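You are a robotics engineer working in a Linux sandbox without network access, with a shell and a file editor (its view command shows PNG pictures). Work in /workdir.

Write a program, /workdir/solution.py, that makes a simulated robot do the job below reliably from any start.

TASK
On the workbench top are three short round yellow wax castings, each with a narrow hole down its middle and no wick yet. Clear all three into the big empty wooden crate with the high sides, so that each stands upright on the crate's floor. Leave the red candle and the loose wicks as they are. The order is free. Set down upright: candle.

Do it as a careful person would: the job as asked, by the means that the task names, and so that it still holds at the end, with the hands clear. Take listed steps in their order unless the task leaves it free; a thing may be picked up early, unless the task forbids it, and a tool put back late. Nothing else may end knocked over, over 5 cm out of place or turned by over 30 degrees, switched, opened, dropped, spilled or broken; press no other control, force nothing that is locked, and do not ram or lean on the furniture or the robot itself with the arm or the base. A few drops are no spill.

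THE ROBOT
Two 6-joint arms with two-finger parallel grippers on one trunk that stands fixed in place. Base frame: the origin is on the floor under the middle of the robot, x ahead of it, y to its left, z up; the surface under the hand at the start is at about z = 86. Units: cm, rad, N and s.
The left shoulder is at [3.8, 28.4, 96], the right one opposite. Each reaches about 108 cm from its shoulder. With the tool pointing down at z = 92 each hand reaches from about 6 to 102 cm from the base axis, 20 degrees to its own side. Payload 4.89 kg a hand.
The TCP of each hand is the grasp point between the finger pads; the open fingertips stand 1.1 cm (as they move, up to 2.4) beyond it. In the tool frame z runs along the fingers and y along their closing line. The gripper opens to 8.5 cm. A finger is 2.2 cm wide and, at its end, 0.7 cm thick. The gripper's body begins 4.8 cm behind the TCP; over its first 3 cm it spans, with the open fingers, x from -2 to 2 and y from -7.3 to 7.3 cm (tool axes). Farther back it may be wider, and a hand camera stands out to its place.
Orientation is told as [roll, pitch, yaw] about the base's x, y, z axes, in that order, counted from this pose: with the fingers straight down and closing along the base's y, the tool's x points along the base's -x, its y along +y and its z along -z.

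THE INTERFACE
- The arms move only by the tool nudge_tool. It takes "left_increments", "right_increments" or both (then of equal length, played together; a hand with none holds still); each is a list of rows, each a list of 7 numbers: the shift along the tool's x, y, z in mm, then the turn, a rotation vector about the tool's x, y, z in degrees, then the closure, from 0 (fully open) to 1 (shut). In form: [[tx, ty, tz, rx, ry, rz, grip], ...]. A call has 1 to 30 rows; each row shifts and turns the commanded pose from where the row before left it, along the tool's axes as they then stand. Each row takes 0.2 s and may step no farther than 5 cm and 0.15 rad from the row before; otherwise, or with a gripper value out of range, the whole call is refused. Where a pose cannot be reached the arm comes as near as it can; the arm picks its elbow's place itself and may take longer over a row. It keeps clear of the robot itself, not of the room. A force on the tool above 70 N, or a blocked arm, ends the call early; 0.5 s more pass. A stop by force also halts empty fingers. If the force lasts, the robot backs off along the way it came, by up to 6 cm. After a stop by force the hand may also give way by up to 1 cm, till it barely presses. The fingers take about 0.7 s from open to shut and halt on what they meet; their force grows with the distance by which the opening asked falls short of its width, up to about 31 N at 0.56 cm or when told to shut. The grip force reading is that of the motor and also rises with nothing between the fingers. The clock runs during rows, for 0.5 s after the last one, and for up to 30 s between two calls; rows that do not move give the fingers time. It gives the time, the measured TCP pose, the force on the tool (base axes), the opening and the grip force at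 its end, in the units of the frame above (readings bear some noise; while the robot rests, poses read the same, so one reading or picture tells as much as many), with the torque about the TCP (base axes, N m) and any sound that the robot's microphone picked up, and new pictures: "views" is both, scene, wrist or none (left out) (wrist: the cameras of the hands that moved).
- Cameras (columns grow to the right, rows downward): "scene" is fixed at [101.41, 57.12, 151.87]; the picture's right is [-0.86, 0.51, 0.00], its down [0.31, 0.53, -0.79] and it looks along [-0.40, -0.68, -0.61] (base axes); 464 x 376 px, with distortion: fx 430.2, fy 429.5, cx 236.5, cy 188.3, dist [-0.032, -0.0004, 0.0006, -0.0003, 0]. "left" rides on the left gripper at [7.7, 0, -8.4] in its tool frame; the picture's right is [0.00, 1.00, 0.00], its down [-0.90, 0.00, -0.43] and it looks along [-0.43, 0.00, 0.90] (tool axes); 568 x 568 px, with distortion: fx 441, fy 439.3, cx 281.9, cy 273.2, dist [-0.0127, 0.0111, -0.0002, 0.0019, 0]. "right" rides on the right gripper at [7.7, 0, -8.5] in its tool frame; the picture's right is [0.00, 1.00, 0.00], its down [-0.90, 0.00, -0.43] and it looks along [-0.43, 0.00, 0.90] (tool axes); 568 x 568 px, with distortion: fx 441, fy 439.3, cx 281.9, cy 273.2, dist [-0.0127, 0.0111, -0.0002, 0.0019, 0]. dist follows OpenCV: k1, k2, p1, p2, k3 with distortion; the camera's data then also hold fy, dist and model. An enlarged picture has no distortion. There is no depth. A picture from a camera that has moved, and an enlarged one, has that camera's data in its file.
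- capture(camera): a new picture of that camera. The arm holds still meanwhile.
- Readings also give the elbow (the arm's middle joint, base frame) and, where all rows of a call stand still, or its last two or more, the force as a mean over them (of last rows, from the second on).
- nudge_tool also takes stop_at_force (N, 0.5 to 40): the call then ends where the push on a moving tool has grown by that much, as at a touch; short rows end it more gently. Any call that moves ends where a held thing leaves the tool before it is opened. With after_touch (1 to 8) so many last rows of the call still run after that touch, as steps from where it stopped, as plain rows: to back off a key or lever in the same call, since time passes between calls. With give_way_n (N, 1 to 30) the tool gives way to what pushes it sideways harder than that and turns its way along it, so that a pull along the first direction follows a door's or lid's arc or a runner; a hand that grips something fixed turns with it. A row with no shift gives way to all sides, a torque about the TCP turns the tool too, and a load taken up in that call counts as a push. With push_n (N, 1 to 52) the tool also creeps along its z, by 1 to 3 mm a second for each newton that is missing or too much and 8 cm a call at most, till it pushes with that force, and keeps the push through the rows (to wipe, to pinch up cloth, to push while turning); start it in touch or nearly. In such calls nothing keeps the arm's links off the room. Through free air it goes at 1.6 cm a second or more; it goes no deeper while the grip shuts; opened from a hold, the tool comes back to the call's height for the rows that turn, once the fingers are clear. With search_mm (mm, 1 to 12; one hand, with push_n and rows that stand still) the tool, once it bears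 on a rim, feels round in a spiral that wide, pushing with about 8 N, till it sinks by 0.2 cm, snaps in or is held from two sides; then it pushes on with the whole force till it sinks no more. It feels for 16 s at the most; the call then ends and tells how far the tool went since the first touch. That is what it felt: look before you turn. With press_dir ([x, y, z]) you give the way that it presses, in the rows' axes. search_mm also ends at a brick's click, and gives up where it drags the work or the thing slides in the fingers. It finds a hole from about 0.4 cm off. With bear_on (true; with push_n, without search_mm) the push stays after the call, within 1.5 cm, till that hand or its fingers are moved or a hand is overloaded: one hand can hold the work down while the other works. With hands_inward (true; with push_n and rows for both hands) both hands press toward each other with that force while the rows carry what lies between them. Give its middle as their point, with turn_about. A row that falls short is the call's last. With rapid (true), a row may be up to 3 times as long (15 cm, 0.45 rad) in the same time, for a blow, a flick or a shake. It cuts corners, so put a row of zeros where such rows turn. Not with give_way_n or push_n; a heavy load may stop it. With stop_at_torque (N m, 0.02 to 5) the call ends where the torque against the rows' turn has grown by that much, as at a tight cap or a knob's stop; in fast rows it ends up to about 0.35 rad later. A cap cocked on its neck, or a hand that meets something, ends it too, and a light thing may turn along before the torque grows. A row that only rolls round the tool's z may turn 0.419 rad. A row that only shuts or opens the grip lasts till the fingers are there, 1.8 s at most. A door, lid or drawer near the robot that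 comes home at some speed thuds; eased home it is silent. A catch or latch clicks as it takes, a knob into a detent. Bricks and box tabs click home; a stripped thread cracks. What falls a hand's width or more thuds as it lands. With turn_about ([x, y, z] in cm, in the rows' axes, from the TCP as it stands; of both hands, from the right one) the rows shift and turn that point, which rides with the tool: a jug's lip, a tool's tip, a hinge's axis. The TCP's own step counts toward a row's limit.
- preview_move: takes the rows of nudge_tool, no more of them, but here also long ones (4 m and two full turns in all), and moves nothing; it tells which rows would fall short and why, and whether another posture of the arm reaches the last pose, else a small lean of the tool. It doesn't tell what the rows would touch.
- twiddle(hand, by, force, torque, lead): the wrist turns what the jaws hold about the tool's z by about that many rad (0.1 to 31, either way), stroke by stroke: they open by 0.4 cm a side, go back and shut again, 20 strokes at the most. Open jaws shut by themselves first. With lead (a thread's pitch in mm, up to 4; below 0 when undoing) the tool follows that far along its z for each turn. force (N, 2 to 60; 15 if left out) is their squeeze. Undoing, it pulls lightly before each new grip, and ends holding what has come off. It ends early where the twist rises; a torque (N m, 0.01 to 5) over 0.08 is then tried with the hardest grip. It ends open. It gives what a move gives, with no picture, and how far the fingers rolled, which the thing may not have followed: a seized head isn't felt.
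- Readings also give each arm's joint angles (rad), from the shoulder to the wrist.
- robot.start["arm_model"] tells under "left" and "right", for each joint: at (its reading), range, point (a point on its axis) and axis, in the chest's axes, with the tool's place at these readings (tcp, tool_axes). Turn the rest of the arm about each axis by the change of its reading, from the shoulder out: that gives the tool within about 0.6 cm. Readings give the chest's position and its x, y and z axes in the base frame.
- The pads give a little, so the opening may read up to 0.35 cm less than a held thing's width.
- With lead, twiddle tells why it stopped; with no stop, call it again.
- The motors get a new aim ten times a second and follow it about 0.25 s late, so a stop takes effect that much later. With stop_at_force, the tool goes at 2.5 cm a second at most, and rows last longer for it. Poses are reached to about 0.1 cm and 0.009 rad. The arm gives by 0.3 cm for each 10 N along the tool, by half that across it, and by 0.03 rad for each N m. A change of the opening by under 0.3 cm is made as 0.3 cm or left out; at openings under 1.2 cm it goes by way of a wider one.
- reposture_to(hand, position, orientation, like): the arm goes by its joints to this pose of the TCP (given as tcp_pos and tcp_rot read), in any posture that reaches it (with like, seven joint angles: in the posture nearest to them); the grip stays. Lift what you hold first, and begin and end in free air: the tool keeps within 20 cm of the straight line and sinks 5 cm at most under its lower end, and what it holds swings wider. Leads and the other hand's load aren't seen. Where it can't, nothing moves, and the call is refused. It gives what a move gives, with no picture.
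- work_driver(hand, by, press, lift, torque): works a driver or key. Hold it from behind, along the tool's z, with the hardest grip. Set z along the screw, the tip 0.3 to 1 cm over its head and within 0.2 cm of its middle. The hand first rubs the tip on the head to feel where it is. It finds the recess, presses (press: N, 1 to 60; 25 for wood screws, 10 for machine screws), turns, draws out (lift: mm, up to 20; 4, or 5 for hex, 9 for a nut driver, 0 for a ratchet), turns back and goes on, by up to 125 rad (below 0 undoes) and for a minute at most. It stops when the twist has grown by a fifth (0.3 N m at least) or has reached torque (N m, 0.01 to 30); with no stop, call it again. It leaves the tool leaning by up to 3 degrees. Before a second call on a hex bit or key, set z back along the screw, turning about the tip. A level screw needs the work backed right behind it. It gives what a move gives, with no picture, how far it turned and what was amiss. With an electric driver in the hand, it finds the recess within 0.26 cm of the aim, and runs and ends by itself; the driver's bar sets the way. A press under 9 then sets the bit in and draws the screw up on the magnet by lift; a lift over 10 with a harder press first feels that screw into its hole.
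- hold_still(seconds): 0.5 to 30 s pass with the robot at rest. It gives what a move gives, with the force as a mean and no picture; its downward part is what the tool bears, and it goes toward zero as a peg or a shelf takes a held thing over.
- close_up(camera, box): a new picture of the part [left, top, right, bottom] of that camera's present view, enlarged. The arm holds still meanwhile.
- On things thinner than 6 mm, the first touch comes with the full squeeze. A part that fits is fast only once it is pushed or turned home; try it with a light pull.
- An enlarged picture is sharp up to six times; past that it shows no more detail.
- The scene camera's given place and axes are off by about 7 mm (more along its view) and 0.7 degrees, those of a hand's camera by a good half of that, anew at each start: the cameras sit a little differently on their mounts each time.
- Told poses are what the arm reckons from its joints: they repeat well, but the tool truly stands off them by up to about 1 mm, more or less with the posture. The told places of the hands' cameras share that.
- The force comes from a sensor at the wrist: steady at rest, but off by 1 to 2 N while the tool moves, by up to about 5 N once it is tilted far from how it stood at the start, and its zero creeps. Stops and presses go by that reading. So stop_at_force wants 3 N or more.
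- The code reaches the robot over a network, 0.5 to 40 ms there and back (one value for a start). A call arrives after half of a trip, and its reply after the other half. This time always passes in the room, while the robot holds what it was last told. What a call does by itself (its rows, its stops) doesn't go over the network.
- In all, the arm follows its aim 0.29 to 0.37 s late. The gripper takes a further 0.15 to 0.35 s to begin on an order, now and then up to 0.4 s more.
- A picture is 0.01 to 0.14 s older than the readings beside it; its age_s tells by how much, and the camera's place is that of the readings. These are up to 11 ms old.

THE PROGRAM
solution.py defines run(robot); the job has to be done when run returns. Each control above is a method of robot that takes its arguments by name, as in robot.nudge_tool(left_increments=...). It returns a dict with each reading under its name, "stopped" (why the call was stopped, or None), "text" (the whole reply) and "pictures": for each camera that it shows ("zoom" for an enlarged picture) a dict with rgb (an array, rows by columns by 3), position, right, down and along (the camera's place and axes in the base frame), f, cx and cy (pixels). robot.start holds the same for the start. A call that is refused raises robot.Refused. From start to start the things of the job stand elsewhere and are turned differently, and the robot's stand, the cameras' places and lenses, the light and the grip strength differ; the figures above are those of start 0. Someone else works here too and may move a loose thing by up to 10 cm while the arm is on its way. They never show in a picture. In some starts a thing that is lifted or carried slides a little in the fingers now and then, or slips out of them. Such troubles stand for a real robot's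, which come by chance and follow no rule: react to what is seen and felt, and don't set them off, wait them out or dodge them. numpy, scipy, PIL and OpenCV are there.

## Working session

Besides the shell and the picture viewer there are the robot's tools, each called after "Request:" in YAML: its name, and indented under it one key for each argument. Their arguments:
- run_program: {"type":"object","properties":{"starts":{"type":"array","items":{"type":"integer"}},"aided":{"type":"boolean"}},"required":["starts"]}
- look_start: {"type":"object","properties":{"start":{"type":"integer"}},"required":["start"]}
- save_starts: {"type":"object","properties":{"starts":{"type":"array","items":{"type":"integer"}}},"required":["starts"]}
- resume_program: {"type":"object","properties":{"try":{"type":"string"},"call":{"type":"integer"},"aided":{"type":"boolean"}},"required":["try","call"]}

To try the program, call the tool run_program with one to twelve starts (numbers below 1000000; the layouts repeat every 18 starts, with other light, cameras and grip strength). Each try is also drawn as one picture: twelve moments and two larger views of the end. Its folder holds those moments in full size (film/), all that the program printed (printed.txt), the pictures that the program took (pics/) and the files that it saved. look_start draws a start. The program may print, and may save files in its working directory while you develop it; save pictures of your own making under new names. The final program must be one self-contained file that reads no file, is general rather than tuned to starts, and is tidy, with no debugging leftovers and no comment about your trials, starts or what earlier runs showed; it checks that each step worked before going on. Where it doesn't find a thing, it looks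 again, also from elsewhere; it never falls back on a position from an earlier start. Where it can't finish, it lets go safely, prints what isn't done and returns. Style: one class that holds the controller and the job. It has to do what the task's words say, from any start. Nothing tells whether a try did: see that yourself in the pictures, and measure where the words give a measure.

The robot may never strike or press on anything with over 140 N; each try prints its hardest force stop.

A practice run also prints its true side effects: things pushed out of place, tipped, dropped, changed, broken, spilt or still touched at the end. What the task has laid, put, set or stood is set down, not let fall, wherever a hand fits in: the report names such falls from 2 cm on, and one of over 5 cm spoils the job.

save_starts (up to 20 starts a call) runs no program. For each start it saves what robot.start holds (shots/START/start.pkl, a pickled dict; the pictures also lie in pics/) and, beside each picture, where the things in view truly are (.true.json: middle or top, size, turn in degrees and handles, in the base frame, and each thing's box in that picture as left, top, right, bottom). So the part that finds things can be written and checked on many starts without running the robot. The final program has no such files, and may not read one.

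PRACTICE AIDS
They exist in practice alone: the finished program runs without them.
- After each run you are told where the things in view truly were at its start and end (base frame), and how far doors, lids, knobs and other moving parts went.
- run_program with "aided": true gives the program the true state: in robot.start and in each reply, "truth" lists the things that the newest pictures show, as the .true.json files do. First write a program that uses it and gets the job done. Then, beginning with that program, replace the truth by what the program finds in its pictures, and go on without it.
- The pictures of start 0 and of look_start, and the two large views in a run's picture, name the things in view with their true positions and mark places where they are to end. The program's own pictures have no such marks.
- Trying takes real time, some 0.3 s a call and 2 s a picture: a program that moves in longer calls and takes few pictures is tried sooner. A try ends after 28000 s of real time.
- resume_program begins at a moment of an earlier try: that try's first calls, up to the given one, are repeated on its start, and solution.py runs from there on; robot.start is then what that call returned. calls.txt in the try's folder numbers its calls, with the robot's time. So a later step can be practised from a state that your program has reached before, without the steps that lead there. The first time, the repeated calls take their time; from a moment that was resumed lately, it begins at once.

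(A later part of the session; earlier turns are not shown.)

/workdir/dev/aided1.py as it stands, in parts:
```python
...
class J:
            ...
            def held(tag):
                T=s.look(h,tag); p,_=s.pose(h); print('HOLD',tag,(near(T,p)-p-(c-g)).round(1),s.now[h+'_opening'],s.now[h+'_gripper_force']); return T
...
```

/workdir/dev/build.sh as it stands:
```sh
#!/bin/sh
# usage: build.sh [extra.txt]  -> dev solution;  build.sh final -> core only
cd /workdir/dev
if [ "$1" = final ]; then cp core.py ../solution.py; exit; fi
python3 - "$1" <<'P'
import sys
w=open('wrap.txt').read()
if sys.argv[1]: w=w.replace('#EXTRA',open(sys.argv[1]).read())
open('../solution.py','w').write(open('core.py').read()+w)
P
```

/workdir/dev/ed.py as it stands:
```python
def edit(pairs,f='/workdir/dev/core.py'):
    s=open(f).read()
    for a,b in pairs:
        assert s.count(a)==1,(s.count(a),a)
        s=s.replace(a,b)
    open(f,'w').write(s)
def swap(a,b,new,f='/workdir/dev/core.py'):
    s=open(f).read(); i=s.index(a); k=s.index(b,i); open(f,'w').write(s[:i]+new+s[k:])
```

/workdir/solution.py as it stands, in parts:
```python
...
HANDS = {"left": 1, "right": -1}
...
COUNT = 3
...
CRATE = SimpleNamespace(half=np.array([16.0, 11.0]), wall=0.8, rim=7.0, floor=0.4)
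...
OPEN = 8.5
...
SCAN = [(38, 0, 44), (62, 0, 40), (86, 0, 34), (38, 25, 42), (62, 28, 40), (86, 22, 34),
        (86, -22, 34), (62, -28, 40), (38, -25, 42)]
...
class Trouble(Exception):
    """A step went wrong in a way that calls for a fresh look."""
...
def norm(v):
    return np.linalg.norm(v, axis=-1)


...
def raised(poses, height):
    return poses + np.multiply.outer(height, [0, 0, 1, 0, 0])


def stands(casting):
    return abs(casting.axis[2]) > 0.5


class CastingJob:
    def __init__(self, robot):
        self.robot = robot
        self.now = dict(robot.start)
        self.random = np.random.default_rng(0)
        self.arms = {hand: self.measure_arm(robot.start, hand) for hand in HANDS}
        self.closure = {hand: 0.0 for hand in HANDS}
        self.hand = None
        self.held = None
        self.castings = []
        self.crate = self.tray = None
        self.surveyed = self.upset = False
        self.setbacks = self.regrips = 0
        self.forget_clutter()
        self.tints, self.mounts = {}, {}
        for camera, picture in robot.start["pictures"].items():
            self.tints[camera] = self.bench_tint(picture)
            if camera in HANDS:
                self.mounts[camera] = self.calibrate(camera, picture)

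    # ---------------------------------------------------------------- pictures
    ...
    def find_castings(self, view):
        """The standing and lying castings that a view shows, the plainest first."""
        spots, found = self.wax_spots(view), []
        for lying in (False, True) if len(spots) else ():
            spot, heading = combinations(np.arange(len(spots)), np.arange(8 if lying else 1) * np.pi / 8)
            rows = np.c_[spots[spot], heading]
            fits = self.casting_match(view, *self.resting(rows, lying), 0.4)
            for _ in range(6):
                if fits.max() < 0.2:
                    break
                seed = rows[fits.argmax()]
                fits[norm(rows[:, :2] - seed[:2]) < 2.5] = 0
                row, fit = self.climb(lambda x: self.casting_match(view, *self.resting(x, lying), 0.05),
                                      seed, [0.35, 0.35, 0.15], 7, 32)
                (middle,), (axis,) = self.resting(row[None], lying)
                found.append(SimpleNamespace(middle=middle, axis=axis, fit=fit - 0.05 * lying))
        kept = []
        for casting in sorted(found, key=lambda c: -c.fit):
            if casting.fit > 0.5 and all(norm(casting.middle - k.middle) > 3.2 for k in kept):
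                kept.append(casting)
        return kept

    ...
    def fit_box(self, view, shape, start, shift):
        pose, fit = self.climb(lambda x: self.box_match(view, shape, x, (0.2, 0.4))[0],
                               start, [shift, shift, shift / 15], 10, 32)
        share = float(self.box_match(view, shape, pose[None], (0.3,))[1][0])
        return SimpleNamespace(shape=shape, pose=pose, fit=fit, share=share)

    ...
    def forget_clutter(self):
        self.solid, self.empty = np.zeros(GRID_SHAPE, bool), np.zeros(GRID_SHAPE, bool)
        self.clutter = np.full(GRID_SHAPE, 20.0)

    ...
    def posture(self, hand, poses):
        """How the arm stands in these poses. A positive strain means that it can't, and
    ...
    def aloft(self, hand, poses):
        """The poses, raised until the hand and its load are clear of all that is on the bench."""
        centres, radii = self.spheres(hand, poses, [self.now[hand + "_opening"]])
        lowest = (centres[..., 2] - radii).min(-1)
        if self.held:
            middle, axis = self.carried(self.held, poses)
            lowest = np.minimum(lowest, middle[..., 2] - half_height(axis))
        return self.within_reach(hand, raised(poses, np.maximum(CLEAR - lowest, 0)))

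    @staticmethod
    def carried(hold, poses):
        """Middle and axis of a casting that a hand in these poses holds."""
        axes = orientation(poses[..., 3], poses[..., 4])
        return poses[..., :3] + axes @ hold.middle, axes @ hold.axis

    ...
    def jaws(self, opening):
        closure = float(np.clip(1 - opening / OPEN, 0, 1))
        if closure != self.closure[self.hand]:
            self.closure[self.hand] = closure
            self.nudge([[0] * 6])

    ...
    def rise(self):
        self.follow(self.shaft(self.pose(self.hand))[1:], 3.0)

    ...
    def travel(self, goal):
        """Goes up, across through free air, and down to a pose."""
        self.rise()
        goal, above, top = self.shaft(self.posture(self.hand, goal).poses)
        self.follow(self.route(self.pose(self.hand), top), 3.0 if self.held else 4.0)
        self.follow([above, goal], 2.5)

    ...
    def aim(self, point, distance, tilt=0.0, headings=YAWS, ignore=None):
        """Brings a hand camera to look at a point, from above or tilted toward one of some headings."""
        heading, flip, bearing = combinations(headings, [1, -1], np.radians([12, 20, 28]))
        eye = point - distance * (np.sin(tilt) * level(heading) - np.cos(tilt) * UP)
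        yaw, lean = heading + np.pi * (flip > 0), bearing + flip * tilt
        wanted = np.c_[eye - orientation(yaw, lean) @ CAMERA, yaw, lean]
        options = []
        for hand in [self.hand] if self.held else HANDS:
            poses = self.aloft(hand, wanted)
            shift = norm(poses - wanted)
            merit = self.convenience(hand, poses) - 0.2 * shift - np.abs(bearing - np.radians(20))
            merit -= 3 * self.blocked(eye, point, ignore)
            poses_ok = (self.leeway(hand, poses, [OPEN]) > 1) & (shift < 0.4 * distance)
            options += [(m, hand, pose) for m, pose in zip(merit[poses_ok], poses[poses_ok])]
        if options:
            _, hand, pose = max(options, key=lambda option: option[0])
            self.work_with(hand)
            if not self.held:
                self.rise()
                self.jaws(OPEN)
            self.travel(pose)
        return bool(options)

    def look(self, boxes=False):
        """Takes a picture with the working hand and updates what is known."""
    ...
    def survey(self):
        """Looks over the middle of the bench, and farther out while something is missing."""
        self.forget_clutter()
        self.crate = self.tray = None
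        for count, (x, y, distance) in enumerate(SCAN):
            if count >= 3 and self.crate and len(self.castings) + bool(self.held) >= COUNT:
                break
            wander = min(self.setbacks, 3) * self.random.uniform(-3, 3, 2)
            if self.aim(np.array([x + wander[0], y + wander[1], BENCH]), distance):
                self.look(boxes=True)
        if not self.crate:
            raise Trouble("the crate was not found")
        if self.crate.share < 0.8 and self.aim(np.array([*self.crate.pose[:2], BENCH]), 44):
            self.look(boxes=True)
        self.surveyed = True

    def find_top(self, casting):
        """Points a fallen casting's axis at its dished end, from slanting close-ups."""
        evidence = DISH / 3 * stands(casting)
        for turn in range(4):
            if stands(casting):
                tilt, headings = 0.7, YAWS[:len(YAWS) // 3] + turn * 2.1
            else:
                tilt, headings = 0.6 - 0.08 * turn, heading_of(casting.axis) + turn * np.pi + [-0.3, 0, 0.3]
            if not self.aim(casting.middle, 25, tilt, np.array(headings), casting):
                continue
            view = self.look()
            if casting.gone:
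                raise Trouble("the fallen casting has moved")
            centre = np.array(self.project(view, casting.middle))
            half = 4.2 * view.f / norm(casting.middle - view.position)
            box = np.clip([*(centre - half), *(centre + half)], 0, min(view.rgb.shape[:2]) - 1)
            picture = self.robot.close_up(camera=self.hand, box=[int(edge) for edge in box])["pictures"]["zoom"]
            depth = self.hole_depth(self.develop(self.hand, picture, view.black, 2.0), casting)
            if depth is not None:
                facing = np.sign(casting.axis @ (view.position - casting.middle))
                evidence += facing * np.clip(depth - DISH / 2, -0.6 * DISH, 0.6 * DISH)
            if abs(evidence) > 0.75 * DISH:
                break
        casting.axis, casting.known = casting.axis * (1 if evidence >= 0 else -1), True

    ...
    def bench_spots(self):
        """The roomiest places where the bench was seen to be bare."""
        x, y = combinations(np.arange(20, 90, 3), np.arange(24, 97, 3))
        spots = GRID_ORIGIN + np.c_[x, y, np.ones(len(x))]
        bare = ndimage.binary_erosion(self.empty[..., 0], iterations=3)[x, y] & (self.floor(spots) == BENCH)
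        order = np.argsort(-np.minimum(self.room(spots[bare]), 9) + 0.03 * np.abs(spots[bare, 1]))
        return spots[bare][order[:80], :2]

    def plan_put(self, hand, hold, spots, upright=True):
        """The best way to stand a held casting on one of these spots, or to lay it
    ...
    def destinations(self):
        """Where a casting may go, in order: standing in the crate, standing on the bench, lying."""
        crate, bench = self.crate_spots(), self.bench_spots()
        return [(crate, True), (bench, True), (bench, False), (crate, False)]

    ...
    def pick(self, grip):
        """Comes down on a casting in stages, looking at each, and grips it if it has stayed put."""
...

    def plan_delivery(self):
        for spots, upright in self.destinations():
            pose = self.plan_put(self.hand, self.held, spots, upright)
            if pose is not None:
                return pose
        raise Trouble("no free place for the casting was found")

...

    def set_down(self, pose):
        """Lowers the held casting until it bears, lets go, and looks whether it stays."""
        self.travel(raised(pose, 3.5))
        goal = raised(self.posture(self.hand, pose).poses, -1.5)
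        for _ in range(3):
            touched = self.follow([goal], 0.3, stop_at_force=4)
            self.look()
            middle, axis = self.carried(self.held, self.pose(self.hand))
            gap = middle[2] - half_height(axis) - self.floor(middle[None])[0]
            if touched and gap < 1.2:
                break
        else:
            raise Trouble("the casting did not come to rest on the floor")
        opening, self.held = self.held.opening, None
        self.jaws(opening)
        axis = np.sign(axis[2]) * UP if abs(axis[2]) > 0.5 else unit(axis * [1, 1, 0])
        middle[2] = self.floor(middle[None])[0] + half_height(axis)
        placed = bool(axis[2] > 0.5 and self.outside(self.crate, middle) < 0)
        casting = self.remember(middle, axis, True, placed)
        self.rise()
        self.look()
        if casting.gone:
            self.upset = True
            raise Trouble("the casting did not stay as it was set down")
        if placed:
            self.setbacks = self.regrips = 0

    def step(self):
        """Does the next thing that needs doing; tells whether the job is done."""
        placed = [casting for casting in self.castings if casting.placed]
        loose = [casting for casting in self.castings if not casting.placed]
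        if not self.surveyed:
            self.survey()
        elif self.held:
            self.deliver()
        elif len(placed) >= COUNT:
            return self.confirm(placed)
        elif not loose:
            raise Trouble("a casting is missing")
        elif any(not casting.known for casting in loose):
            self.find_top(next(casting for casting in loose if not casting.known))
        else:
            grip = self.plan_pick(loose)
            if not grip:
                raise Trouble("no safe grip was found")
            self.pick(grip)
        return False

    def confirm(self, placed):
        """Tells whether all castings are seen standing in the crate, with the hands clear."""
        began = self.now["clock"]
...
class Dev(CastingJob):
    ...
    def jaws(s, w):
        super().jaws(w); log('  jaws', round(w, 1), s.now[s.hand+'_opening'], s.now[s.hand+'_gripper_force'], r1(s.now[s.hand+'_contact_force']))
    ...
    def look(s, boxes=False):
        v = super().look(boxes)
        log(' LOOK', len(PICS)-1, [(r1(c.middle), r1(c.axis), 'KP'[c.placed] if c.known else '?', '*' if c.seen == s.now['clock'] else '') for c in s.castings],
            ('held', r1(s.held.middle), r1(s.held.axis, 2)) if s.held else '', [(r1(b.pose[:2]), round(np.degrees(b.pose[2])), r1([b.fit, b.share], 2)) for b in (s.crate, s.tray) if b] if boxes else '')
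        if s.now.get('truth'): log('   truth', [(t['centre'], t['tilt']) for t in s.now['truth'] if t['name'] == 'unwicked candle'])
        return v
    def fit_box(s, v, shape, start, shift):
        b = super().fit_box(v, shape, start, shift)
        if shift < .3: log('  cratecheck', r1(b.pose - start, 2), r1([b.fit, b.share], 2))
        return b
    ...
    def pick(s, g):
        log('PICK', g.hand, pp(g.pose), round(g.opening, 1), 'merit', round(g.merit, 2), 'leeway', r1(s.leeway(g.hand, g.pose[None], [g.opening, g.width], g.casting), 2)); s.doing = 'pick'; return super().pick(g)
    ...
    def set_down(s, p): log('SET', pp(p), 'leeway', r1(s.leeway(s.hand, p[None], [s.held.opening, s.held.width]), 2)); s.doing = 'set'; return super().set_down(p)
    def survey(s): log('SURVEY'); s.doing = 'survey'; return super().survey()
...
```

View /workdir/m.png

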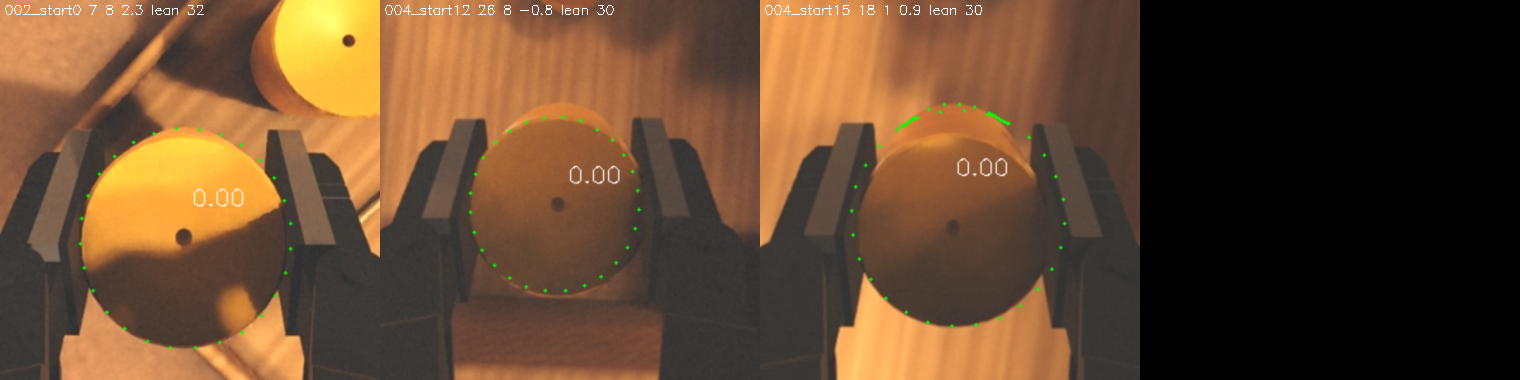

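```bash
cd /workdir/dev && python3 - <<'E'
from ed import *
edit([
('''                found.append(SimpleNamespace(middle=middle, axis=axis, fit=fit - 0.05 * lying))
        kept = []
        for casting in sorted(found, key=lambda c: -c.fit):
''','''                expected = any(norm(middle - c.middle) < 2 and stands(c) != lying for c in self.castings)
                found.append(SimpleNamespace(middle=middle, axis=axis, fit=fit - 0.05 * lying, expected=expected))
        kept = []
        for casting in sorted(found, key=lambda c: -c.fit - 0.15 * c.expected):
'''),
('''        self.forget_clutter()
        self.crate = self.tray = None
        for count, (x, y, distance) in enumerate(SCAN):
            if count >= 3 and self.crate and len(self.castings) + bool(self.held) >= COUNT:
                break
''','''        self.forget_clutter()
        for box in filter(None, (self.crate, self.tray)):
            box.share = 0
        for count, (x, y, distance) in enumerate(SCAN):
            if count >= 3 and self.crate and self.crate.share and len(self.castings) >= COUNT:
                break
'''),
('''        if not self.crate:
            raise Trouble("the crate was not found")
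''','''        if not (self.crate and self.crate.share):
            raise Trouble("the crate was not found")
'''),
('''            if casting.gone:
                raise Trouble("the fallen casting has moved")
''','''            if casting.gone:
                return
'''),
('''        for hand in [self.hand] if self.held else HANDS:
''','''        for hand in HANDS:
'''),
('''            if not self.held:
                self.rise()
                self.jaws(OPEN)
''','''            self.rise()
            self.jaws(OPEN)
'''),
])
swap('    def plan_delivery(self):','    def set_down','''    def plan_delivery(self, destinations):
        for spots, upright in destinations:
            pose = self.plan_put(self.hand, self.held, spots, upright)
            if pose is not None:
                return pose
        raise Trouble("no free place for the casting was found")

    def put_aside(self):
        """Frees the hand by setting its casting down where it came from, or else on the bench."""
        self.rise()
        self.look()
        self.set_down(self.plan_delivery(product((self.held.origin[None], self.bench_spots()), (True, False))))

    def deliver(self):
        """Lifts the held casting and takes it to its place, or back if it has slid to the fingertips."""
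        self.rise()
        self.look()
        pose = self.pose(self.hand)
        middle, _ = self.carried(self.held, pose)
        if pose[2] - middle[2] > 3.3 and self.regrips < 3:
            self.regrips += 1
            return self.put_aside()
        self.travel(self.aloft(self.hand, self.plan_delivery(self.destinations())))
        crate = self.fit_box(self.look(), CRATE, self.crate.pose, 0.2)
        if crate.share > 0.25 and (crate.fit < 0.55 or norm(crate.pose[:2] - self.crate.pose[:2]) > 1.5):
            raise Trouble("the crate is not where it was")
        self.set_down(self.plan_delivery(self.destinations()))

''')
edit([
('''        goal = raised(self.posture(self.hand, pose).poses, -1.5)
''','''        goal = raised(self.posture(self.hand, pose).poses, -3.5)
'''),
('''        if not self.surveyed:
            self.survey()
        elif self.held:
            self.deliver()
''','''        if self.held:
            self.put_aside()
        elif not self.surveyed:
            self.survey()
'''),
('''            self.pick(grip)
        return False
''','''            self.pick(grip)
            if self.held:
                self.deliver()
        return False
'''),
])
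E
./build.sh; python3 -c "import ast;ast.parse(open('/workdir/solution.py').read())"
```

```text
(no output)
```

Request:
run_program:
  starts: [0,5,8,16]
  aided: true

```text
start 0: the program ran to its end; ended at 128 s after 92 calls; force stops 0; side effects: none; picture: runs/008_start0/film.png
truly, at the start (base frame, cm): unwicked candle middle [96.8, 8.0, 89.0], turned -90.0 degrees; wax crate top [44.3, 4.1, 86.3], turned 90.0 degrees; unwicked candle middle [96.4, 2.4, 89.0], turned -59.0 degrees; unwicked candle middle [95.4, -4.9, 89.0], turned -18.0 degrees; kitchen scale tare button middle [64.1, -40.1, 87.9], slid to -0.0 (shut 0.0, open 0.2); wicked tealight cup middle [66.9, -12.3, 87.3], turned -90.0 degrees; nail middle [67.7, 10.8, 90.2], turned -90.0 degrees; kitchen scale middle [73.0, -35.0, 86.9], turned -93.0 degrees; wax crate middle [44.3, 4.1, 89.5], turned 90.0 degrees; wicked tealight cup middle [66.5, -6.5, 87.3], turned -90.0 degrees; nail middle [67.7, 5.2, 90.2], turned -90.0 degrees; wicked tealight cup middle [73.1, -12.3, 87.3], turned -90.0 degrees; nail middle [73.3, 10.8, 90.2], turned -90.0 degrees; silicone candle mould middle [70.5, 8.0, 89.4], turned -90.0 degrees; wicked tealight cup middle [72.7, -6.5, 87.3], turned -90.0 degrees; nail middle [73.3, 5.2, 90.2], turned -90.0 degrees
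truly, at the end (base frame, cm): unwicked candle middle [46.2, -3.9, 89.0], turned -95.0 degrees; wax crate top [44.3, 4.1, 86.3], turned 90.0 degrees; unwicked candle middle [44.3, 10.2, 89.0], turned -22.0 degrees; unwicked candle middle [42.3, 2.2, 89.0], turned -45.0 degrees; wax crate middle [44.3, 4.1, 89.5], turned 90.0 degrees; kitchen scale tare button middle [64.1, -40.1, 87.9], slid to -0.0 (shut 0.0, open 0.2); kitchen scale middle [73.0, -35.0, 86.9], turned -93.0 degrees; nail middle [67.7, 5.2, 90.2], turned -90.0 degrees; nail middle [67.7, 10.8, 90.2], turned -90.0 degrees; silicone candle mould middle [70.5, 8.0, 89.4], turned -90.0 degrees; nail middle [73.3, 5.2, 90.2], turned -90.0 degrees; wicked tealight cup middle [66.5, -6.5, 87.3], turned -90.0 degrees; nail middle [73.3, 10.8, 90.2], turned -90.0 degrees; wicked tealight cup middle [66.9, -12.3, 87.3], turned -90.0 degrees; wicked tealight cup middle [72.7, -6.5, 87.3], turned -90.0 degrees; candle dish middle [98.0, -37.0, 86.8], turned -90.0 degrees
truly, parts that move: kitchen scale tare button slides from 0 (shut) to 2 (open) mm: -0 at the start, -0 to -0 on the way, -0 at the end; second mould cavity slides from 0 (shut) to 0 (open) mm: -0 at the start, -0 to -0 on the way, -0 at the end; first mould cavity slides from 0 (shut) to 0 (open) mm: -0 at the start, -0 to -0 on the way, -0 at the end; fourth mould cavity slides from 0 (shut) to 0 (open) mm: -0 at the start, -0 to -0 on the way, -0 at the end; third mould cavity slides from 0 (shut) to 0 (open) mm: -0 at the start, -0 to -0 on the way, -0 at the end; lighter trigger slides from 0 (shut) to 5 (open) mm: -0 at the start, -0 to -0 on the way, -0 at the end
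All three castings stand upright in the crate.

start 5: the program ran to its end; ended at 291 s after 191 calls; force stops 0; side effects: none; picture: runs/008_start5/film.png
truly, at the start (base frame, cm): unwicked candle middle [81.8, 3.0, 89.0], turned -90.0 degrees; wax crate top [32.2, -14.6, 86.3], turned -95.0 degrees; unwicked candle middle [81.4, -2.6, 89.0], turned -59.0 degrees; unwicked candle middle [82.5, -11.8, 89.0], turned 3.0 degrees; kitchen scale middle [58.0, -40.0, 86.9], turned -93.0 degrees; wicked tealight cup middle [58.1, -17.3, 87.3], turned -90.0 degrees; nail middle [52.7, 5.8, 90.2], turned -90.0 degrees; long gas lighter middle [79.5, -25.0, 87.0], turned -90.0 degrees; lighter trigger middle [77.8, -25.0, 88.4], slid to -0.0 (shut 0.0, open 0.5); wicked tealight cup middle [51.9, -17.3, 87.3], turned -90.0 degrees; nail middle [52.7, 0.2, 90.2], turned -90.0 degrees; nail middle [58.3, 5.8, 90.2], turned -90.0 degrees; kitchen scale tare button middle [49.1, -45.1, 87.9], slid to -0.0 (shut 0.0, open 0.2); silicone candle mould middle [55.5, 3.0, 89.4], turned -90.0 degrees; nail middle [58.3, 0.2, 90.2], turned -90.0 degrees; wicked tealight cup middle [57.7, -11.5, 87.3], turned -90.0 degrees
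truly, at the end (base frame, cm): unwicked candle middle [31.8, -20.9, 89.0], turned 78.0 degrees; wax crate top [32.2, -14.6, 86.3], turned -95.0 degrees; unwicked candle middle [29.9, -9.7, 89.0], turned 37.0 degrees; unwicked candle middle [36.4, -13.3, 89.0], turned -127.0 degrees; wax crate middle [32.2, -14.6, 89.5], turned -95.0 degrees; wicked tealight cup middle [51.5, -11.5, 87.3], turned -90.0 degrees; wicked tealight cup middle [51.9, -17.3, 87.3], turned -90.0 degrees; nail middle [52.7, 0.2, 90.2], turned -90.0 degrees; probe thermometer middle [67.5, 32.8, 86.6], turned 167.0 degrees; wicked tealight cup middle [57.7, -11.5, 87.3], turned -90.0 degrees; thermometer on-off key middle [73.6, 29.1, 87.1], slid to -0.0 (shut 0.0, open 0.1); wicked tealight cup middle [58.1, -17.3, 87.3], turned -90.0 degrees; battery cap middle [72.1, 28.2, 87.0], turned 167.0 degrees; nail middle [52.7, 5.8, 90.2], turned -90.0 degrees; nail middle [58.3, 0.2, 90.2], turned -90.0 degrees; silicone candle mould middle [55.5, 3.0, 89.4], turned -90.0 degrees
truly, parts that move: lighter trigger slides from 0 (shut) to 5 (open) mm: -0 at the start, -0 to -0 on the way, -0 at the end; kitchen scale tare button slides from 0 (shut) to 2 (open) mm: -0 at the start, -0 to -0 on the way, -0 at the end; first mould cavity slides from 0 (shut) to 0 (open) mm: -0 at the start, -0 to -0 on the way, -0 at the end; second mould cavity slides from 0 (shut) to 0 (open) mm: -0 at the start, -0 to -0 on the way, -0 at the end; third mould cavity slides from 0 (shut) to 0 (open) mm: -0 at the start, -0 to -0 on the way, -0 at the end; fourth mould cavity slides from 0 (shut) to 0 (open) mm: -0 at the start, -0 to -0 on the way, -0 at the end; dial turns from 0 (shut) to 355 (open) degrees: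 0 at the start, 0 to 0 on the way, 0 at the end; thermometer on-off key slides from 0 (shut) to 1 (open) mm: -0 at the start, -0 to -0 on the way, -0 at the end
Looking again: the crate is not where it was.
Looking again: the crate is not where it was.
Looking again: the crate is not where it was.
All three castings stand upright in the crate.

start 8: the program ran to its end; ended at 97 s after 69 calls; force stops 0; side effects: none; picture: runs/008_start8/film.png
truly, at the start (base frame, cm): unwicked candle middle [91.8, 8.0, 89.0], turned -90.0 degrees; wax crate top [43.6, -4.3, 86.3], turned -91.0 degrees; unwicked candle middle [91.4, 2.4, 89.0], turned -59.0 degrees; unwicked candle middle [91.5, -3.9, 89.0], turned 179.0 degrees; nail middle [62.7, 10.8, 90.2], turned -90.0 degrees; nail middle [62.7, 5.2, 90.2], turned -90.0 degrees; nail middle [68.3, 10.8, 90.2], turned -90.0 degrees; silicone candle mould middle [65.5, 8.0, 89.4], turned -90.0 degrees; first mould cavity middle [62.7, 10.8, 87.1], slid to -0.0 (shut 0.0, open 0.0); second mould cavity middle [62.7, 5.2, 87.1], slid to -0.0 (shut 0.0, open 0.0); kitchen scale tare button middle [59.1, -40.1, 87.9], slid to -0.0 (shut 0.0, open 0.2); wicked tealight cup middle [61.9, -12.3, 87.3], turned -90.0 degrees; wax crate middle [43.6, -4.3, 89.5], turned -91.0 degrees; kitchen scale middle [68.0, -35.0, 86.9], turned -93.0 degrees; wicked tealight cup middle [61.5, -6.5, 87.3], turned -90.0 degrees; wicked tealight cup middle [68.1, -12.3, 87.3], turned -90.0 degrees
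truly, at the end (base frame, cm): unwicked candle middle [41.2, -12.6, 89.0], turned -132.0 degrees; wax crate top [43.6, -4.3, 86.3], turned -91.0 degrees; unwicked candle middle [41.3, -2.3, 89.0], turned -92.0 degrees; unwicked candle middle [45.4, 3.9, 89.0], turned -46.0 degrees; wax crate middle [43.6, -4.3, 89.5], turned -91.0 degrees; kitchen scale tare button middle [59.1, -40.1, 87.9], slid to -0.0 (shut 0.0, open 0.2); kitchen scale middle [68.0, -35.0, 86.9], turned -93.0 degrees; wicked tealight cup middle [61.5, -6.5, 87.3], turned -90.0 degrees; nail middle [62.7, 5.2, 90.2], turned -90.0 degrees; wicked tealight cup middle [61.9, -12.3, 87.3], turned -90.0 degrees; nail middle [62.7, 10.8, 90.2], turned -90.0 degrees; second mould cavity middle [62.7, 5.2, 87.1], slid to -0.0 (shut 0.0, open 0.0); wicked tealight cup middle [67.7, -6.5, 87.3], turned -90.0 degrees; silicone candle mould middle [65.5, 8.0, 89.4], turned -90.0 degrees; wicked tealight cup middle [68.1, -12.3, 87.3], turned -90.0 degrees; candle dish middle [93.0, -37.0, 86.8], turned -90.0 degrees
truly, parts that move: first mould cavity slides from 0 (shut) to 0 (open) mm: -0 at the start, -0 to -0 on the way, -0 at the end; second mould cavity slides from 0 (shut) to 0 (open) mm: -0 at the start, -0 to -0 on the way, -0 at the end; kitchen scale tare button slides from 0 (shut) to 2 (open) mm: -0 at the start, -0 to -0 on the way, -0 at the end; fourth mould cavity slides from 0 (shut) to 0 (open) mm: -0 at the start, -0 to -0 on the way, -0 at the end; third mould cavity slides from 0 (shut) to 0 (open) mm: -0 at the start, -0 to -0 on the way, -0 at the end; lighter trigger slides from 0 (shut) to 5 (open) mm: -0 at the start, -0 to -0 on the way, -0 at the end
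All three castings stand upright in the crate.

start 16: the program ran to its end; ended at 272 s after 180 calls; force stops 0; side effects: none; picture: runs/008_start16/film.png
truly, at the start (base frame, cm): unwicked candle middle [86.8, -2.0, 89.0], turned -90.0 degrees; wax crate top [34.9, -17.0, 86.3], turned 94.0 degrees; unwicked candle middle [86.4, -7.6, 89.0], turned -59.0 degrees; unwicked candle middle [87.3, -15.7, 89.0], turned -94.0 degrees; nail middle [57.7, 0.8, 90.2], turned -90.0 degrees; nail middle [63.3, 0.8, 90.2], turned -90.0 degrees; first mould cavity middle [57.7, 0.8, 87.1], slid to -0.0 (shut 0.0, open 0.0); silicone candle mould middle [60.5, -2.0, 89.4], turned -90.0 degrees; nail middle [57.7, -4.8, 90.2], turned -90.0 degrees; kitchen scale tare button middle [54.1, -50.0, 87.9], slid to -0.0 (shut 0.0, open 0.2); kitchen scale middle [63.0, -45.0, 86.9], turned -93.0 degrees; third mould cavity middle [63.3, 0.8, 87.1], slid to -0.0 (shut 0.0, open 0.0); nail middle [63.3, -4.8, 90.2], turned -90.0 degrees; wicked tealight cup middle [56.9, -22.3, 87.3], turned -90.0 degrees; enamel saucepan middle [65.6, 44.5, 90.4], turned 52.0 degrees; wicked tealight cup middle [63.1, -22.3, 87.3], turned -90.0 degrees
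truly, at the end (base frame, cm): unwicked candle middle [33.4, -24.9, 89.0], turned 141.0 degrees; wax crate top [34.9, -17.0, 86.3], turned 94.0 degrees; unwicked candle middle [36.6, -12.8, 89.0], turned 28.0 degrees; unwicked candle middle [30.9, -17.1, 89.0], turned 73.0 degrees; wax crate middle [34.9, -17.0, 89.5], turned 94.0 degrees; enamel saucepan middle [65.6, 44.5, 90.4], turned 52.0 degrees; nail middle [57.7, -4.8, 90.2], turned -90.0 degrees; wicked tealight cup middle [56.5, -16.5, 87.3], turned -90.0 degrees; wicked tealight cup middle [56.9, -22.3, 87.3], turned -90.0 degrees; second mould cavity middle [57.7, -4.8, 87.1], slid to -0.0 (shut 0.0, open 0.0); thermometer unit key middle [79.4, 27.5, 87.1], slid to -0.0 (shut 0.0, open 0.1); probe thermometer middle [72.5, 27.8, 86.6], turned 167.0 degrees; silicone candle mould middle [60.5, -2.0, 89.4], turned -90.0 degrees; wicked tealight cup middle [62.7, -16.5, 87.3], turned -90.0 degrees; first mould cavity middle [57.7, 0.8, 87.1], slid to -0.0 (shut 0.0, open 0.0); thermometer on-off key middle [78.6, 24.1, 87.1], slid to -0.0 (shut 0.0, open 0.1)
truly, parts that move: first mould cavity slides from 0 (shut) to 0 (open) mm: -0 at the start, -0 to -0 on the way, -0 at the end; kitchen scale tare button slides from 0 (shut) to 2 (open) mm: -0 at the start, -0 to -0 on the way, -0 at the end; third mould cavity slides from 0 (shut) to 0 (open) mm: -0 at the start, -0 to -0 on the way, -0 at the end; second mould cavity slides from 0 (shut) to 0 (open) mm: -0 at the start, -0 to -0 on the way, -0 at the end; fourth mould cavity slides from 0 (shut) to 0 (open) mm: -0 at the start, -0 to -0 on the way, -0 at the end; lighter trigger slides from 0 (shut) to 5 (open) mm: -0 at the start, -0 to -0 on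 the way, -0 at the end; dial turns from 0 (shut) to 355 (open) degrees: 0 at the start, 0 to 0 on the way, 0 at the end; thermometer unit key slides from 0 (shut) to 1 (open) mm: -0 at the start, -0 to -0 on the way, -0 at the end
Looking again: the casting slipped out of the fingers.
Looking again: the casting slipped out of the fingers.
Looking again: the casting slipped out of the fingers.
All three castings stand upright in the crate.
```

```bash
cd /workdir; grep -v "^  go\|^  jaws\|truth" runs/008_start5/log.txt | cut -c1-260 | head -60
```

```text
SURVEY
 LOOK 0 []  [([32.3, -14.7], 85, [1.22, 0.64])]
 LOOK 1 []  [([32.3, -14.7], 85, [1.22, 0.64]), ([78.9, -3.7], 88, [1.19, 0.77])]
 LOOK 2 [([81.3, -2.8, 89.0], [0.0, 0.0, 1.0], 'K', '*'), ([82.3, -12.0, 89.0], [0.0, 0.0, 1.0], 'K', '*'), ([81.7, 3.0, 89.0], [0.0, 0.0, 1.0], 'K', '*')]  [([32.3, -14.7], 85, [1.22, 0.64]), ([79.1, -3.9], 88, [1.06, 1.0])]
 LOOK 3 [([81.3, -2.8, 89.0], [0.0, 0.0, 1.0], 'K', ''), ([82.3, -12.0, 89.0], [0.0, 0.0, 1.0], 'K', ''), ([81.7, 3.0, 89.0], [0.0, 0.0, 1.0], 'K', '')]  [([32.1, -14.4], 86, [0.8, 0.96]), ([79.1, -3.9], 88, [1.06, 1.0])]
PICK left [81.2, -2.9, 90.2, 220.0, 30.0] 5.8 merit 1.05 leeway [0.63]
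 LOOK 4 [([81.5, -2.7, 89.0], [0.0, 0.0, 1.0], 'K', '*'), ([82.6, -12.0, 89.0], [0.0, 0.0, 1.0], 'K', '*'), ([81.9, 2.8, 89.0], [0.0, 0.0, 1.0], 'K', '*')]  
 LOOK 5 [([81.5, -2.7, 89.0], [0.0, 0.0, 1.0], 'K', '*'), ([82.6, -12.0, 89.0], [0.0, 0.0, 1.0], 'K', ''), ([81.9, 2.9, 89.0], [0.0, 0.0, 1.0], 'K', '*')]  
 LOOK 6 [([81.5, -2.7, 89.0], [0.0, 0.0, 1.0], 'K', '*'), ([82.6, -12.0, 89.0], [0.0, 0.0, 1.0], 'K', ''), ([81.9, 2.9, 89.0], [0.0, 0.0, 1.0], 'K', '')]  
DELIVER
 LOOK 7 [([82.6, -12.0, 89.0], [0.0, 0.0, 1.0], 'K', ''), ([81.8, 2.9, 89.0], [0.0, 0.0, 1.0], 'K', '*')] ('held', [-0.7, 0.0, 1.2], [0.58, -0.0, -0.81]) 
 LOOK 8 [([82.6, -12.0, 89.0], [0.0, 0.0, 1.0], 'K', ''), ([81.8, 2.9, 89.0], [0.0, 0.0, 1.0], 'K', '')] ('held', [-1.1, 0.0, 1.4], [0.59, -0.0, -0.81]) 
  cratecheck [0.34, -0.42, -0.01] [1.19, 0.34]
SET [30.4, -10.2, 90.8, 320.0, 35.0] leeway [2.54]
 LOOK 9 [([82.6, -12.0, 89.0], [0.0, 0.0, 1.0], 'K', ''), ([81.8, 2.9, 89.0], [0.0, 0.0, 1.0], 'K', '')] ('held', [-1.2, 0.0, 1.4], [0.64, -0.0, -0.77]) 
 LOOK 10 [([82.6, -12.0, 89.0], [0.0, 0.0, 1.0], 'K', ''), ([81.8, 2.9, 89.0], [0.0, 0.0, 1.0], 'K', ''), ([29.9, -9.6, 89.0], [0.0, 0.0, 1.0], 'P', '*')]  
PICK left [81.7, 2.7, 90.2, 230.0, 30.0] 5.8 merit 1.54 leeway [0.94]
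 LOOK 11 [([82.6, -12.0, 89.0], [0.0, 0.0, 1.0], 'K', ''), ([81.8, 2.9, 89.0], [0.0, 0.0, 1.0], 'K', '*'), ([29.9, -9.6, 89.0], [0.0, 0.0, 1.0], 'P', '')]  
 LOOK 12 [([82.6, -12.0, 89.0], [0.0, 0.0, 1.0], 'K', ''), ([81.9, 2.9, 89.0], [0.0, 0.0, 1.0], 'K', '*'), ([29.9, -9.6, 89.0], [0.0, 0.0, 1.0], 'P', '')]  
 LOOK 13 [([82.6, -12.0, 89.0], [0.0, 0.0, 1.0], 'K', ''), ([81.9, 2.9, 89.0], [0.0, 0.0, 1.0], 'K', '*'), ([29.9, -9.6, 89.0], [0.0, 0.0, 1.0], 'P', '')]  
DELIVER
 LOOK 14 [([82.6, -12.0, 89.0], [0.0, 0.0, 1.0], 'K', ''), ([29.9, -9.6, 89.0], [0.0, 0.0, 1.0], 'P', '')] ('held', [-0.4, -0.0, 1.1], [0.55, -0.0, -0.84]) 
 LOOK 15 [([82.6, -12.0, 89.0], [0.0, 0.0, 1.0], 'K', ''), ([29.9, -9.6, 89.0], [0.0, 0.0, 1.0], 'P', '')] ('held', [-0.9, -0.0, 1.3], [0.57, -0.0, -0.82]) 
  cratecheck [0.21, 0.02, 0.03] [-0.04, 0.34]
PRINT Looking again: the crate is not where it was.
 LOOK 16 [([82.6, -12.0, 89.0], [0.0, 0.0, 1.0], 'K', ''), ([29.9, -9.6, 89.0], [0.0, 0.0, 1.0], 'P', '')] ('held', [-1.0, -0.0, 1.3], [0.59, -0.0, -0.81]) 
SET [81.9, 2.9, 90.6, 60.0, 35.0] leeway [1.17]
 LOOK 17 [([82.6, -12.0, 89.0], [0.0, 0.0, 1.0], 'K', '*'), ([29.9, -9.6, 89.0], [0.0, 0.0, 1.0], 'P', '')] ('held', [-0.7, -0.0, 1.5], [0.45, -0.0, -0.89]) 
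 LOOK 18 [([82.3, -11.8, 89.0], [0.0, 0.0, 1.0], 'K', '*'), ([29.9, -9.6, 89.0], [0.0, 0.0, 1.0], 'P', ''), ([81.4, 2.2, 89.0], [0.0, 0.0, 1.0], 'K', '*')]  
SURVEY
 LOOK 19 [([82.3, -11.8, 89.0], [0.0, 0.0, 1.0], 'K', ''), ([29.7, -9.7, 89.0], [0.0, 0.0, 1.0], 'P', '*'), ([81.4, 2.2, 89.0], [0.0, 0.0, 1.0], 'K', '')]  [([32.2, -14.6], 85, [1.24, 0.59]), ([79.1, -3.9], 88, [1.06, 0.0])]
 LOOK 20 [([82.4, -11.6, 89.0], [0.0, 0.0, 1.0], 'K', '*'), ([29.7, -9.7, 89.0], [0.0, 0.0, 1.0], 'P', ''), ([81.5, 2.3, 89.0], [0.0, 0.0, 1.0], 'K', '*')]  [([32.2, -14.6], 85, [1.24, 0.59]), ([78.8, -3.7], 88, [1.14, 1.0])]
 LOOK 21 [([82.5, -11.9, 89.0], [0.0, 0.0, 1.0], 'K', '*'), ([29.7, -9.7, 89.0], [0.0, 0.0, 1.0], 'P', ''), ([81.4, 2.2, 89.0], [0.0, 0.0, 1.0], 'K', '*')]  [([32.2, -14.6], 85, [1.24, 0.59]), ([78.8, -3.7], 88, [1.14, 1.0])]
 LOOK 22 [([82.5, -11.9, 89.0], [0.0, 0.0, 1.0], 'K', ''), ([29.8, -9.5, 89.0], [0.0, 0.0, 1.0], 'P', '*'), ([81.4, 2.2, 89.0], [0.0, 0.0, 1.0], 'K', '')]  [([32.2, -14.5], 86, [0.85, 0.96]), ([78.8, -3.7], 88, [1.14, 1.0])]
PICK left [81.2, 2.1, 90.2, 210.0, 30.0] 5.8 merit 1.53 leeway [1.11]
 LOOK 23 [([82.6, -12.0, 89.0], [0.0, 0.0, 1.0], 'K', '*'), ([29.8, -9.5, 89.0], [0.0, 0.0, 1.0], 'P', ''), ([81.6, 2.1, 89.0], [0.0, 0.0, 1.0], 'K', '*')]  
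 LOOK 24 [([82.6, -12.0, 89.0], [0.0, 0.0, 1.0], 'K', ''), ([29.8, -9.5, 89.0], [0.0, 0.0, 1.0], 'P', ''), ([81.5, 2.2, 89.0], [0.0, 0.0, 1.0], 'K', '*')]  
 LOOK 25 [([82.6, -12.0, 89.0], [0.0, 0.0, 1.0], 'K', ''), ([29.8, -9.5, 89.0], [0.0, 0.0, 1.0], 'P', ''), ([81.6, 2.2, 89.0], [0.0, 0.0, 1.0], 'K', '*')]  
DELIVER
 LOOK 26 [([82.6, -12.0, 89.0], [0.0, 0.0, 1.0], 'K', ''), ([29.8, -9.5, 89.0], [0.0, 0.0, 1.0], 'P', '')] ('held', [-0.4, -0.0, 0.8], [0.59, 0.0, -0.81]) 
 LOOK 27 [([82.6, -12.0, 89.0], [0.0, 0.0, 1.0], 'K', ''), ([29.8, -9.5, 89.0], [0.0, 0.0, 1.0], 'P', '')] ('held', [-0.8, 0.0, 1.7], [0.6, -0.0, -0.8]) 
  cratecheck [0.01, 0.29, 0.01] [0.03, 0.34]
PRINT Looking again: the crate is not where it was.
 LOOK 28 [([82.6, -12.0, 89.0], [0.0, 0.0, 1.0], 'K', ''), ([29.8, -9.5, 89.0], [0.0, 0.0, 1.0], 'P', '')] ('held', [-0.8, 0.0, 1.7], [0.59, -0.0, -0.8]) 
SET [81.3, 2.0, 90.9, 220.0, 35.0] leeway [1.69]
 LOOK 29 [([82.6, -12.0, 89.0], [0.0, 0.0, 1.0], 'K', ''), ([29.8, -9.5, 89.0], [0.0, 0.0, 1.0], 'P', '')] ('held', [-0.9, 0.0, 2.2], [0.51, -0.0, -0.86]) 
 LOOK 30 [([82.6, -12.0, 89.0], [0.0, 0.0, 1.0], 'K', ''), ([29.8, -9.5, 89.0], [0.0, 0.0, 1.0], 'P', ''), ([82.1, 2.4, 89.0], [0.0, 0.0, 1.0], 'K', '*')]  
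SURVEY
 LOOK 31 [([82.6, -12.0, 89.0], [0.0, 0.0, 1.0], 'K', ''), ([29.8, -10.0, 89.0], [0.0, 0.0, 1.0], 'P', '*'), ([82.1, 2.4, 89.0], [0.0, 0.0, 1.0], 'K', '')]  [([32.3, -14.8], 86, [1.01, 0.77]), ([78.8, -3.7], 88, [1.14, 0.0])]
 LOOK 32 [([82.5, -12.1, 89.0], [0.0, 0.0, 1.0], 'K', '*'), ([29.8, -10.0, 89.0], [0.0, 0.0, 1.0], 'P', ''), ([82.0, 2.4, 89.0], [0.0, 0.0, 1.0], 'K', '*')]  [([32.3, -14.8], 86, [1.01, 0.77]), ([78.8, -4.0], 87, [1.21, 0.95])]
 LOOK 33 [([82.6, -12.1, 89.0], [0.0, 0.0, 1.0], 'K', '*'), ([29.8, -10.0, 89.0], [0.0, 0.0, 1.0], 'P', ''), ([82.0, 2.4, 89.0], [0.0, 0.0, 1.0], 'K', '*')]  [([32.3, -14.8], 86, [1.01, 0.77]), ([78.8, -4.0], 87, [1.21, 0.95])]
 LOOK 34 [([82.6, -12.1, 89.0], [0.0, 0.0, 1.0], 'K', ''), ([29.9, -9.7, 89.0], [0.0, 0.0, 1.0], 'P', '*'), ([82.0, 2.4, 89.0], [0.0, 0.0, 1.0], 'K', '')]  [([32.3, -14.8], 86, [1.01, 0.77]), ([78.8, -4.0], 87, [1.21, 0.95])]
PICK left [81.9, 2.5, 90.3, 130.0, 20.0] 5.8 merit 1.58 leeway [0.99]
 LOOK 35 [([82.6, -12.1, 89.0], [0.0, 0.0, 1.0], 'K', '*'), ([29.9, -9.7, 89.0], [0.0, 0.0, 1.0], 'P', ''), ([81.9, 2.5, 89.0], [0.0, 0.0, 1.0], 'K', '*')]  
 LOOK 36 [([82.6, -12.1, 89.0], [0.0, 0.0, 1.0], 'K', '*'), ([29.9, -9.7, 89.0], [0.0, 0.0, 1.0], 'P', ''), ([81.9, 2.4, 89.0], [0.0, 0.0, 1.0], 'K', '*')]  
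 LOOK 37 [([82.6, -12.1, 89.0], [0.0, 0.0, 1.0], 'K', ''), ([29.9, -9.7, 89.0], [0.0, 0.0, 1.0], 'P', ''), ([81.9, 2.4, 89.0], [0.0, 0.0, 1.0], 'K', '*')]  
DELIVER
 LOOK 38 [([82.4, -11.9, 89.0], [0.0, 0.0, 1.0], 'K', '*'), ([29.9, -9.7, 89.0], [0.0, 0.0, 1.0], 'P', '')] ('held', [0.0, -0.0, 1.2], [0.4, -0.0, -0.92]) 
 LOOK 39 [([82.4, -11.9, 89.0], [0.0, 0.0, 1.0], 'K', ''), ([29.9, -9.7, 89.0], [0.0, 0.0, 1.0], 'P', '')] ('held', [-0.1, -0.0, 1.5], [0.4, -0.0, -0.92]) 
  cratecheck [-0.18, 0.28, 0.02] [0.06, 0.32]
```

```bash
cd /workdir && grep -v "^  jaws\|truth" runs/008_start16/log.txt | cut -c1-220 | grep -B7 -A2 "PRINT Looking"; grep "FINDTOP\|DEPTH\|top ->\|^PICK\|^SET" runs/008_start16/log.txt | cut -c1-200
```

```text
 LOOK 11 [([86.9, -2.0, 89.0], [0.0, 0.0, 1.0], 'K', '*'), ([87.4, -15.6, 89.0], [0.0, 0.0, 1.0], 'K', ''), ([86.6, -10.6, 89.0], [0.0, 0.0, 1.0], 'K', '')]  
  go right [86.7, -2.2, 90.2, -130.0, 30.0] at [86.7, -2.2, 90.2, -130.0, 30.0] F [0.7, 1.1, 0.7] op 5.83   t 55.4
 LOOK 12 [([86.9, -2.0, 89.0], [0.0, 0.0, 1.0], 'K', '*'), ([87.4, -15.6, 89.0], [0.0, 0.0, 1.0], 'K', ''), ([86.6, -10.6, 89.0], [0.0, 0.0, 1.0], 'K', '')]  
DELIVER
  go right [86.7, -2.2, 100.8, -130.0, 30.0] at [86.7, -2.2, 100.9, -130.0, 30.0] F [1.9, 1.2, -0.3] op 3.72   t 59.0
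 LOOK 13 [([87.4, -15.6, 89.0], [0.0, 0.0, 1.0], 'K', ''), ([86.6, -10.6, 89.0], [0.0, 0.0, 1.0], 'K', '')] ('held', [-1.7, 0.0, 3.3], [0.51, -0.0, -0.86]) 
  go right [86.7, -2.2, 103.3, -130.0, 30.0] at [86.7, -2.2, 101.5, -130.0, 30.0] F [1.1, 1.0, 0.0] op 0.0 stopped in row 1 (right hand): the held thing left the tool; the commanded pose is now the measured one  t 59.8
PRINT Looking again: the casting slipped out of the fingers.
SURVEY
  go right [86.7, -2.2, 101.5, -130.0, 30.0] at [86.7, -2.2, 101.5, -130.0, 30.0] F [1.1, 1.0, 0.0] op 0.0 stopped in row 1 (right hand): the held thing left the tool; the commanded pose is now the measured one  t 59.8
--
  go right [86.7, -10.6, 99.2, 120.0, 30.0] at [86.6, -10.6, 99.1, 120.0, 30.0] F [-1.9, 1.7, -0.1] op 5.88   t 142.4
  go right [86.7, -10.6, 95.2, 120.0, 30.0] at [86.7, -10.7, 95.2, 120.0, 30.0] F [-2.3, 0.8, 0.6] op 5.88   t 143.4
 LOOK 36 [([87.4, -15.8, 89.0], [0.0, 0.0, 1.0], 'K', '*'), ([86.7, -10.7, 89.0], [0.0, 0.0, 1.0], 'K', '*'), ([33.3, -25.0, 89.0], [0.0, 0.0, 1.0], 'P', '')]  
  go right [86.6, -10.5, 90.2, 120.0, 30.0] at [86.6, -10.5, 90.2, 120.0, 30.0] F [-1.7, 0.5, 0.8] op 5.88   t 146.2
 LOOK 37 [([87.3, -15.7, 89.0], [0.0, 0.0, 1.0], 'K', '*'), ([86.7, -10.7, 89.0], [0.0, 0.0, 1.0], 'K', ''), ([33.3, -25.0, 89.0], [0.0, 0.0, 1.0], 'P', '')]  
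DELIVER
  go right [86.6, -10.5, 100.8, 120.0, 30.0] at [86.6, -10.4, 100.9, 120.0, 30.0] F [-1.3, 1.0, 0.1] op 0.0 stopped in row 4 (right hand): the held thing left the tool; the commanded pose is now the measured one  t 149.7
PRINT Looking again: the casting slipped out of the fingers.
SURVEY
  go right [86.6, -10.4, 100.9, 120.0, 30.0] at [86.6, -10.4, 100.9, 120.0, 30.0] F [-1.3, 1.0, 0.1] op 0.0 stopped in row 4 (right hand): the held thing left the tool; the commanded pose is now the measured one  t 149.7
--
  go right [87.3, -10.4, 99.2, -100.0, 30.0] at [87.3, -10.4, 99.1, -100.0, 30.0] F [1.4, 0.1, 0.3] op 5.8   t 179.5
  go right [87.3, -10.4, 95.7, -100.0, 30.0] at [87.2, -10.4, 95.8, -100.0, 30.0] F [1.7, 0.7, 0.3] op 5.8   t 180.5
 LOOK 47 [([87.4, -15.7, 89.0], [0.0, 0.0, 1.0], 'K', '*'), ([33.4, -25.1, 89.0], [0.0, 0.0, 1.0], 'P', ''), ([87.3, -10.3, 89.0], [0.0, 0.0, 1.0], 'K', '*')]  
  go right [87.2, -10.5, 90.7, -100.0, 30.0] at [87.2, -10.4, 90.7, -100.0, 30.0] F [1.8, 0.5, 0.1] op 5.8   t 183.3
 LOOK 48 [([87.4, -15.7, 89.0], [0.0, 0.0, 1.0], 'K', ''), ([33.4, -25.1, 89.0], [0.0, 0.0, 1.0], 'P', ''), ([87.3, -10.2, 89.0], [0.0, 0.0, 1.0], 'K', '*')]  
DELIVER
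  go right [87.2, -10.4, 101.3, -100.0, 30.0] at [87.2, -10.4, 101.3, -100.0, 30.0] F [2.3, 0.3, 0.0] op 2.59 stopped in row 4 (right hand): the held thing left the tool; the commanded pose is now the measured one  t 186
PRINT Looking again: the casting slipped out of the fingers.
SURVEY
  go right [87.2, -10.4, 101.3, -100.0, 30.0] at [87.2, -10.4, 101.3, -100.0, 30.0] F [2.3, 0.3, 0.0] op 2.59 stopped in row 4 (right hand): the held thing left the tool; the commanded pose is now the measured one  t 186
PICK right [86.3, -7.7, 90.2, 240.0, 30.0] 5.8 merit 1.65 leeway [1.04]
PICK right [86.7, -2.1, 90.2, 230.0, 30.0] 5.8 merit 1.71 leeway [1.07]
FINDTOP [88.4, -3.2, 89.0] [0.0, 0.0, 1.0]
  DEPTH 25 0.15699262507279546 facing 1.0
  DEPTH 27 0.1846285907643019 facing 1.0
  top -> [0.0, 0.0, 1.0]
PICK right [88.0, -3.2, 90.2, 160.0, 30.0] 5.8 merit 1.61 leeway [1.01]
SET [33.5, -24.9, 90.3, 40.0, 30.0] leeway [2.84]
PICK right [86.6, -10.5, 90.2, 120.0, 30.0] 5.8 merit 1.46 leeway [0.88]
FINDTOP [87.4, -10.2, 89.0] [0.0, 0.0, 1.0]
  DEPTH 43 0.16096690348955872 facing 1.0
  DEPTH 45 0.2569766462514409 facing 1.0
  top -> [0.0, 0.0, 1.0]
PICK right [87.1, -10.4, 90.7, 260.0, 30.0] 5.8 merit 1.44 leeway [1.04]
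FINDTOP [87.9, -9.8, 89.0] [0.0, 0.0, 1.0]
  DEPTH 54 0.19034943260035844 facing 1.0
  top -> [0.0, 0.0, 1.0]
PICK right [87.7, -10.0, 90.8, 230.0, 10.0] 5.8 merit 1.17 leeway [1.14]
SET [36.4, -12.4, 91.2, 300.0, 5.0] leeway [2.65]
PICK right [87.2, -15.8, 90.3, 230.0, 20.0] 5.8 merit 1.17 leeway [0.73]
SET [30.9, -17.2, 91.4, 40.0, 20.0] leeway [2.32]
```

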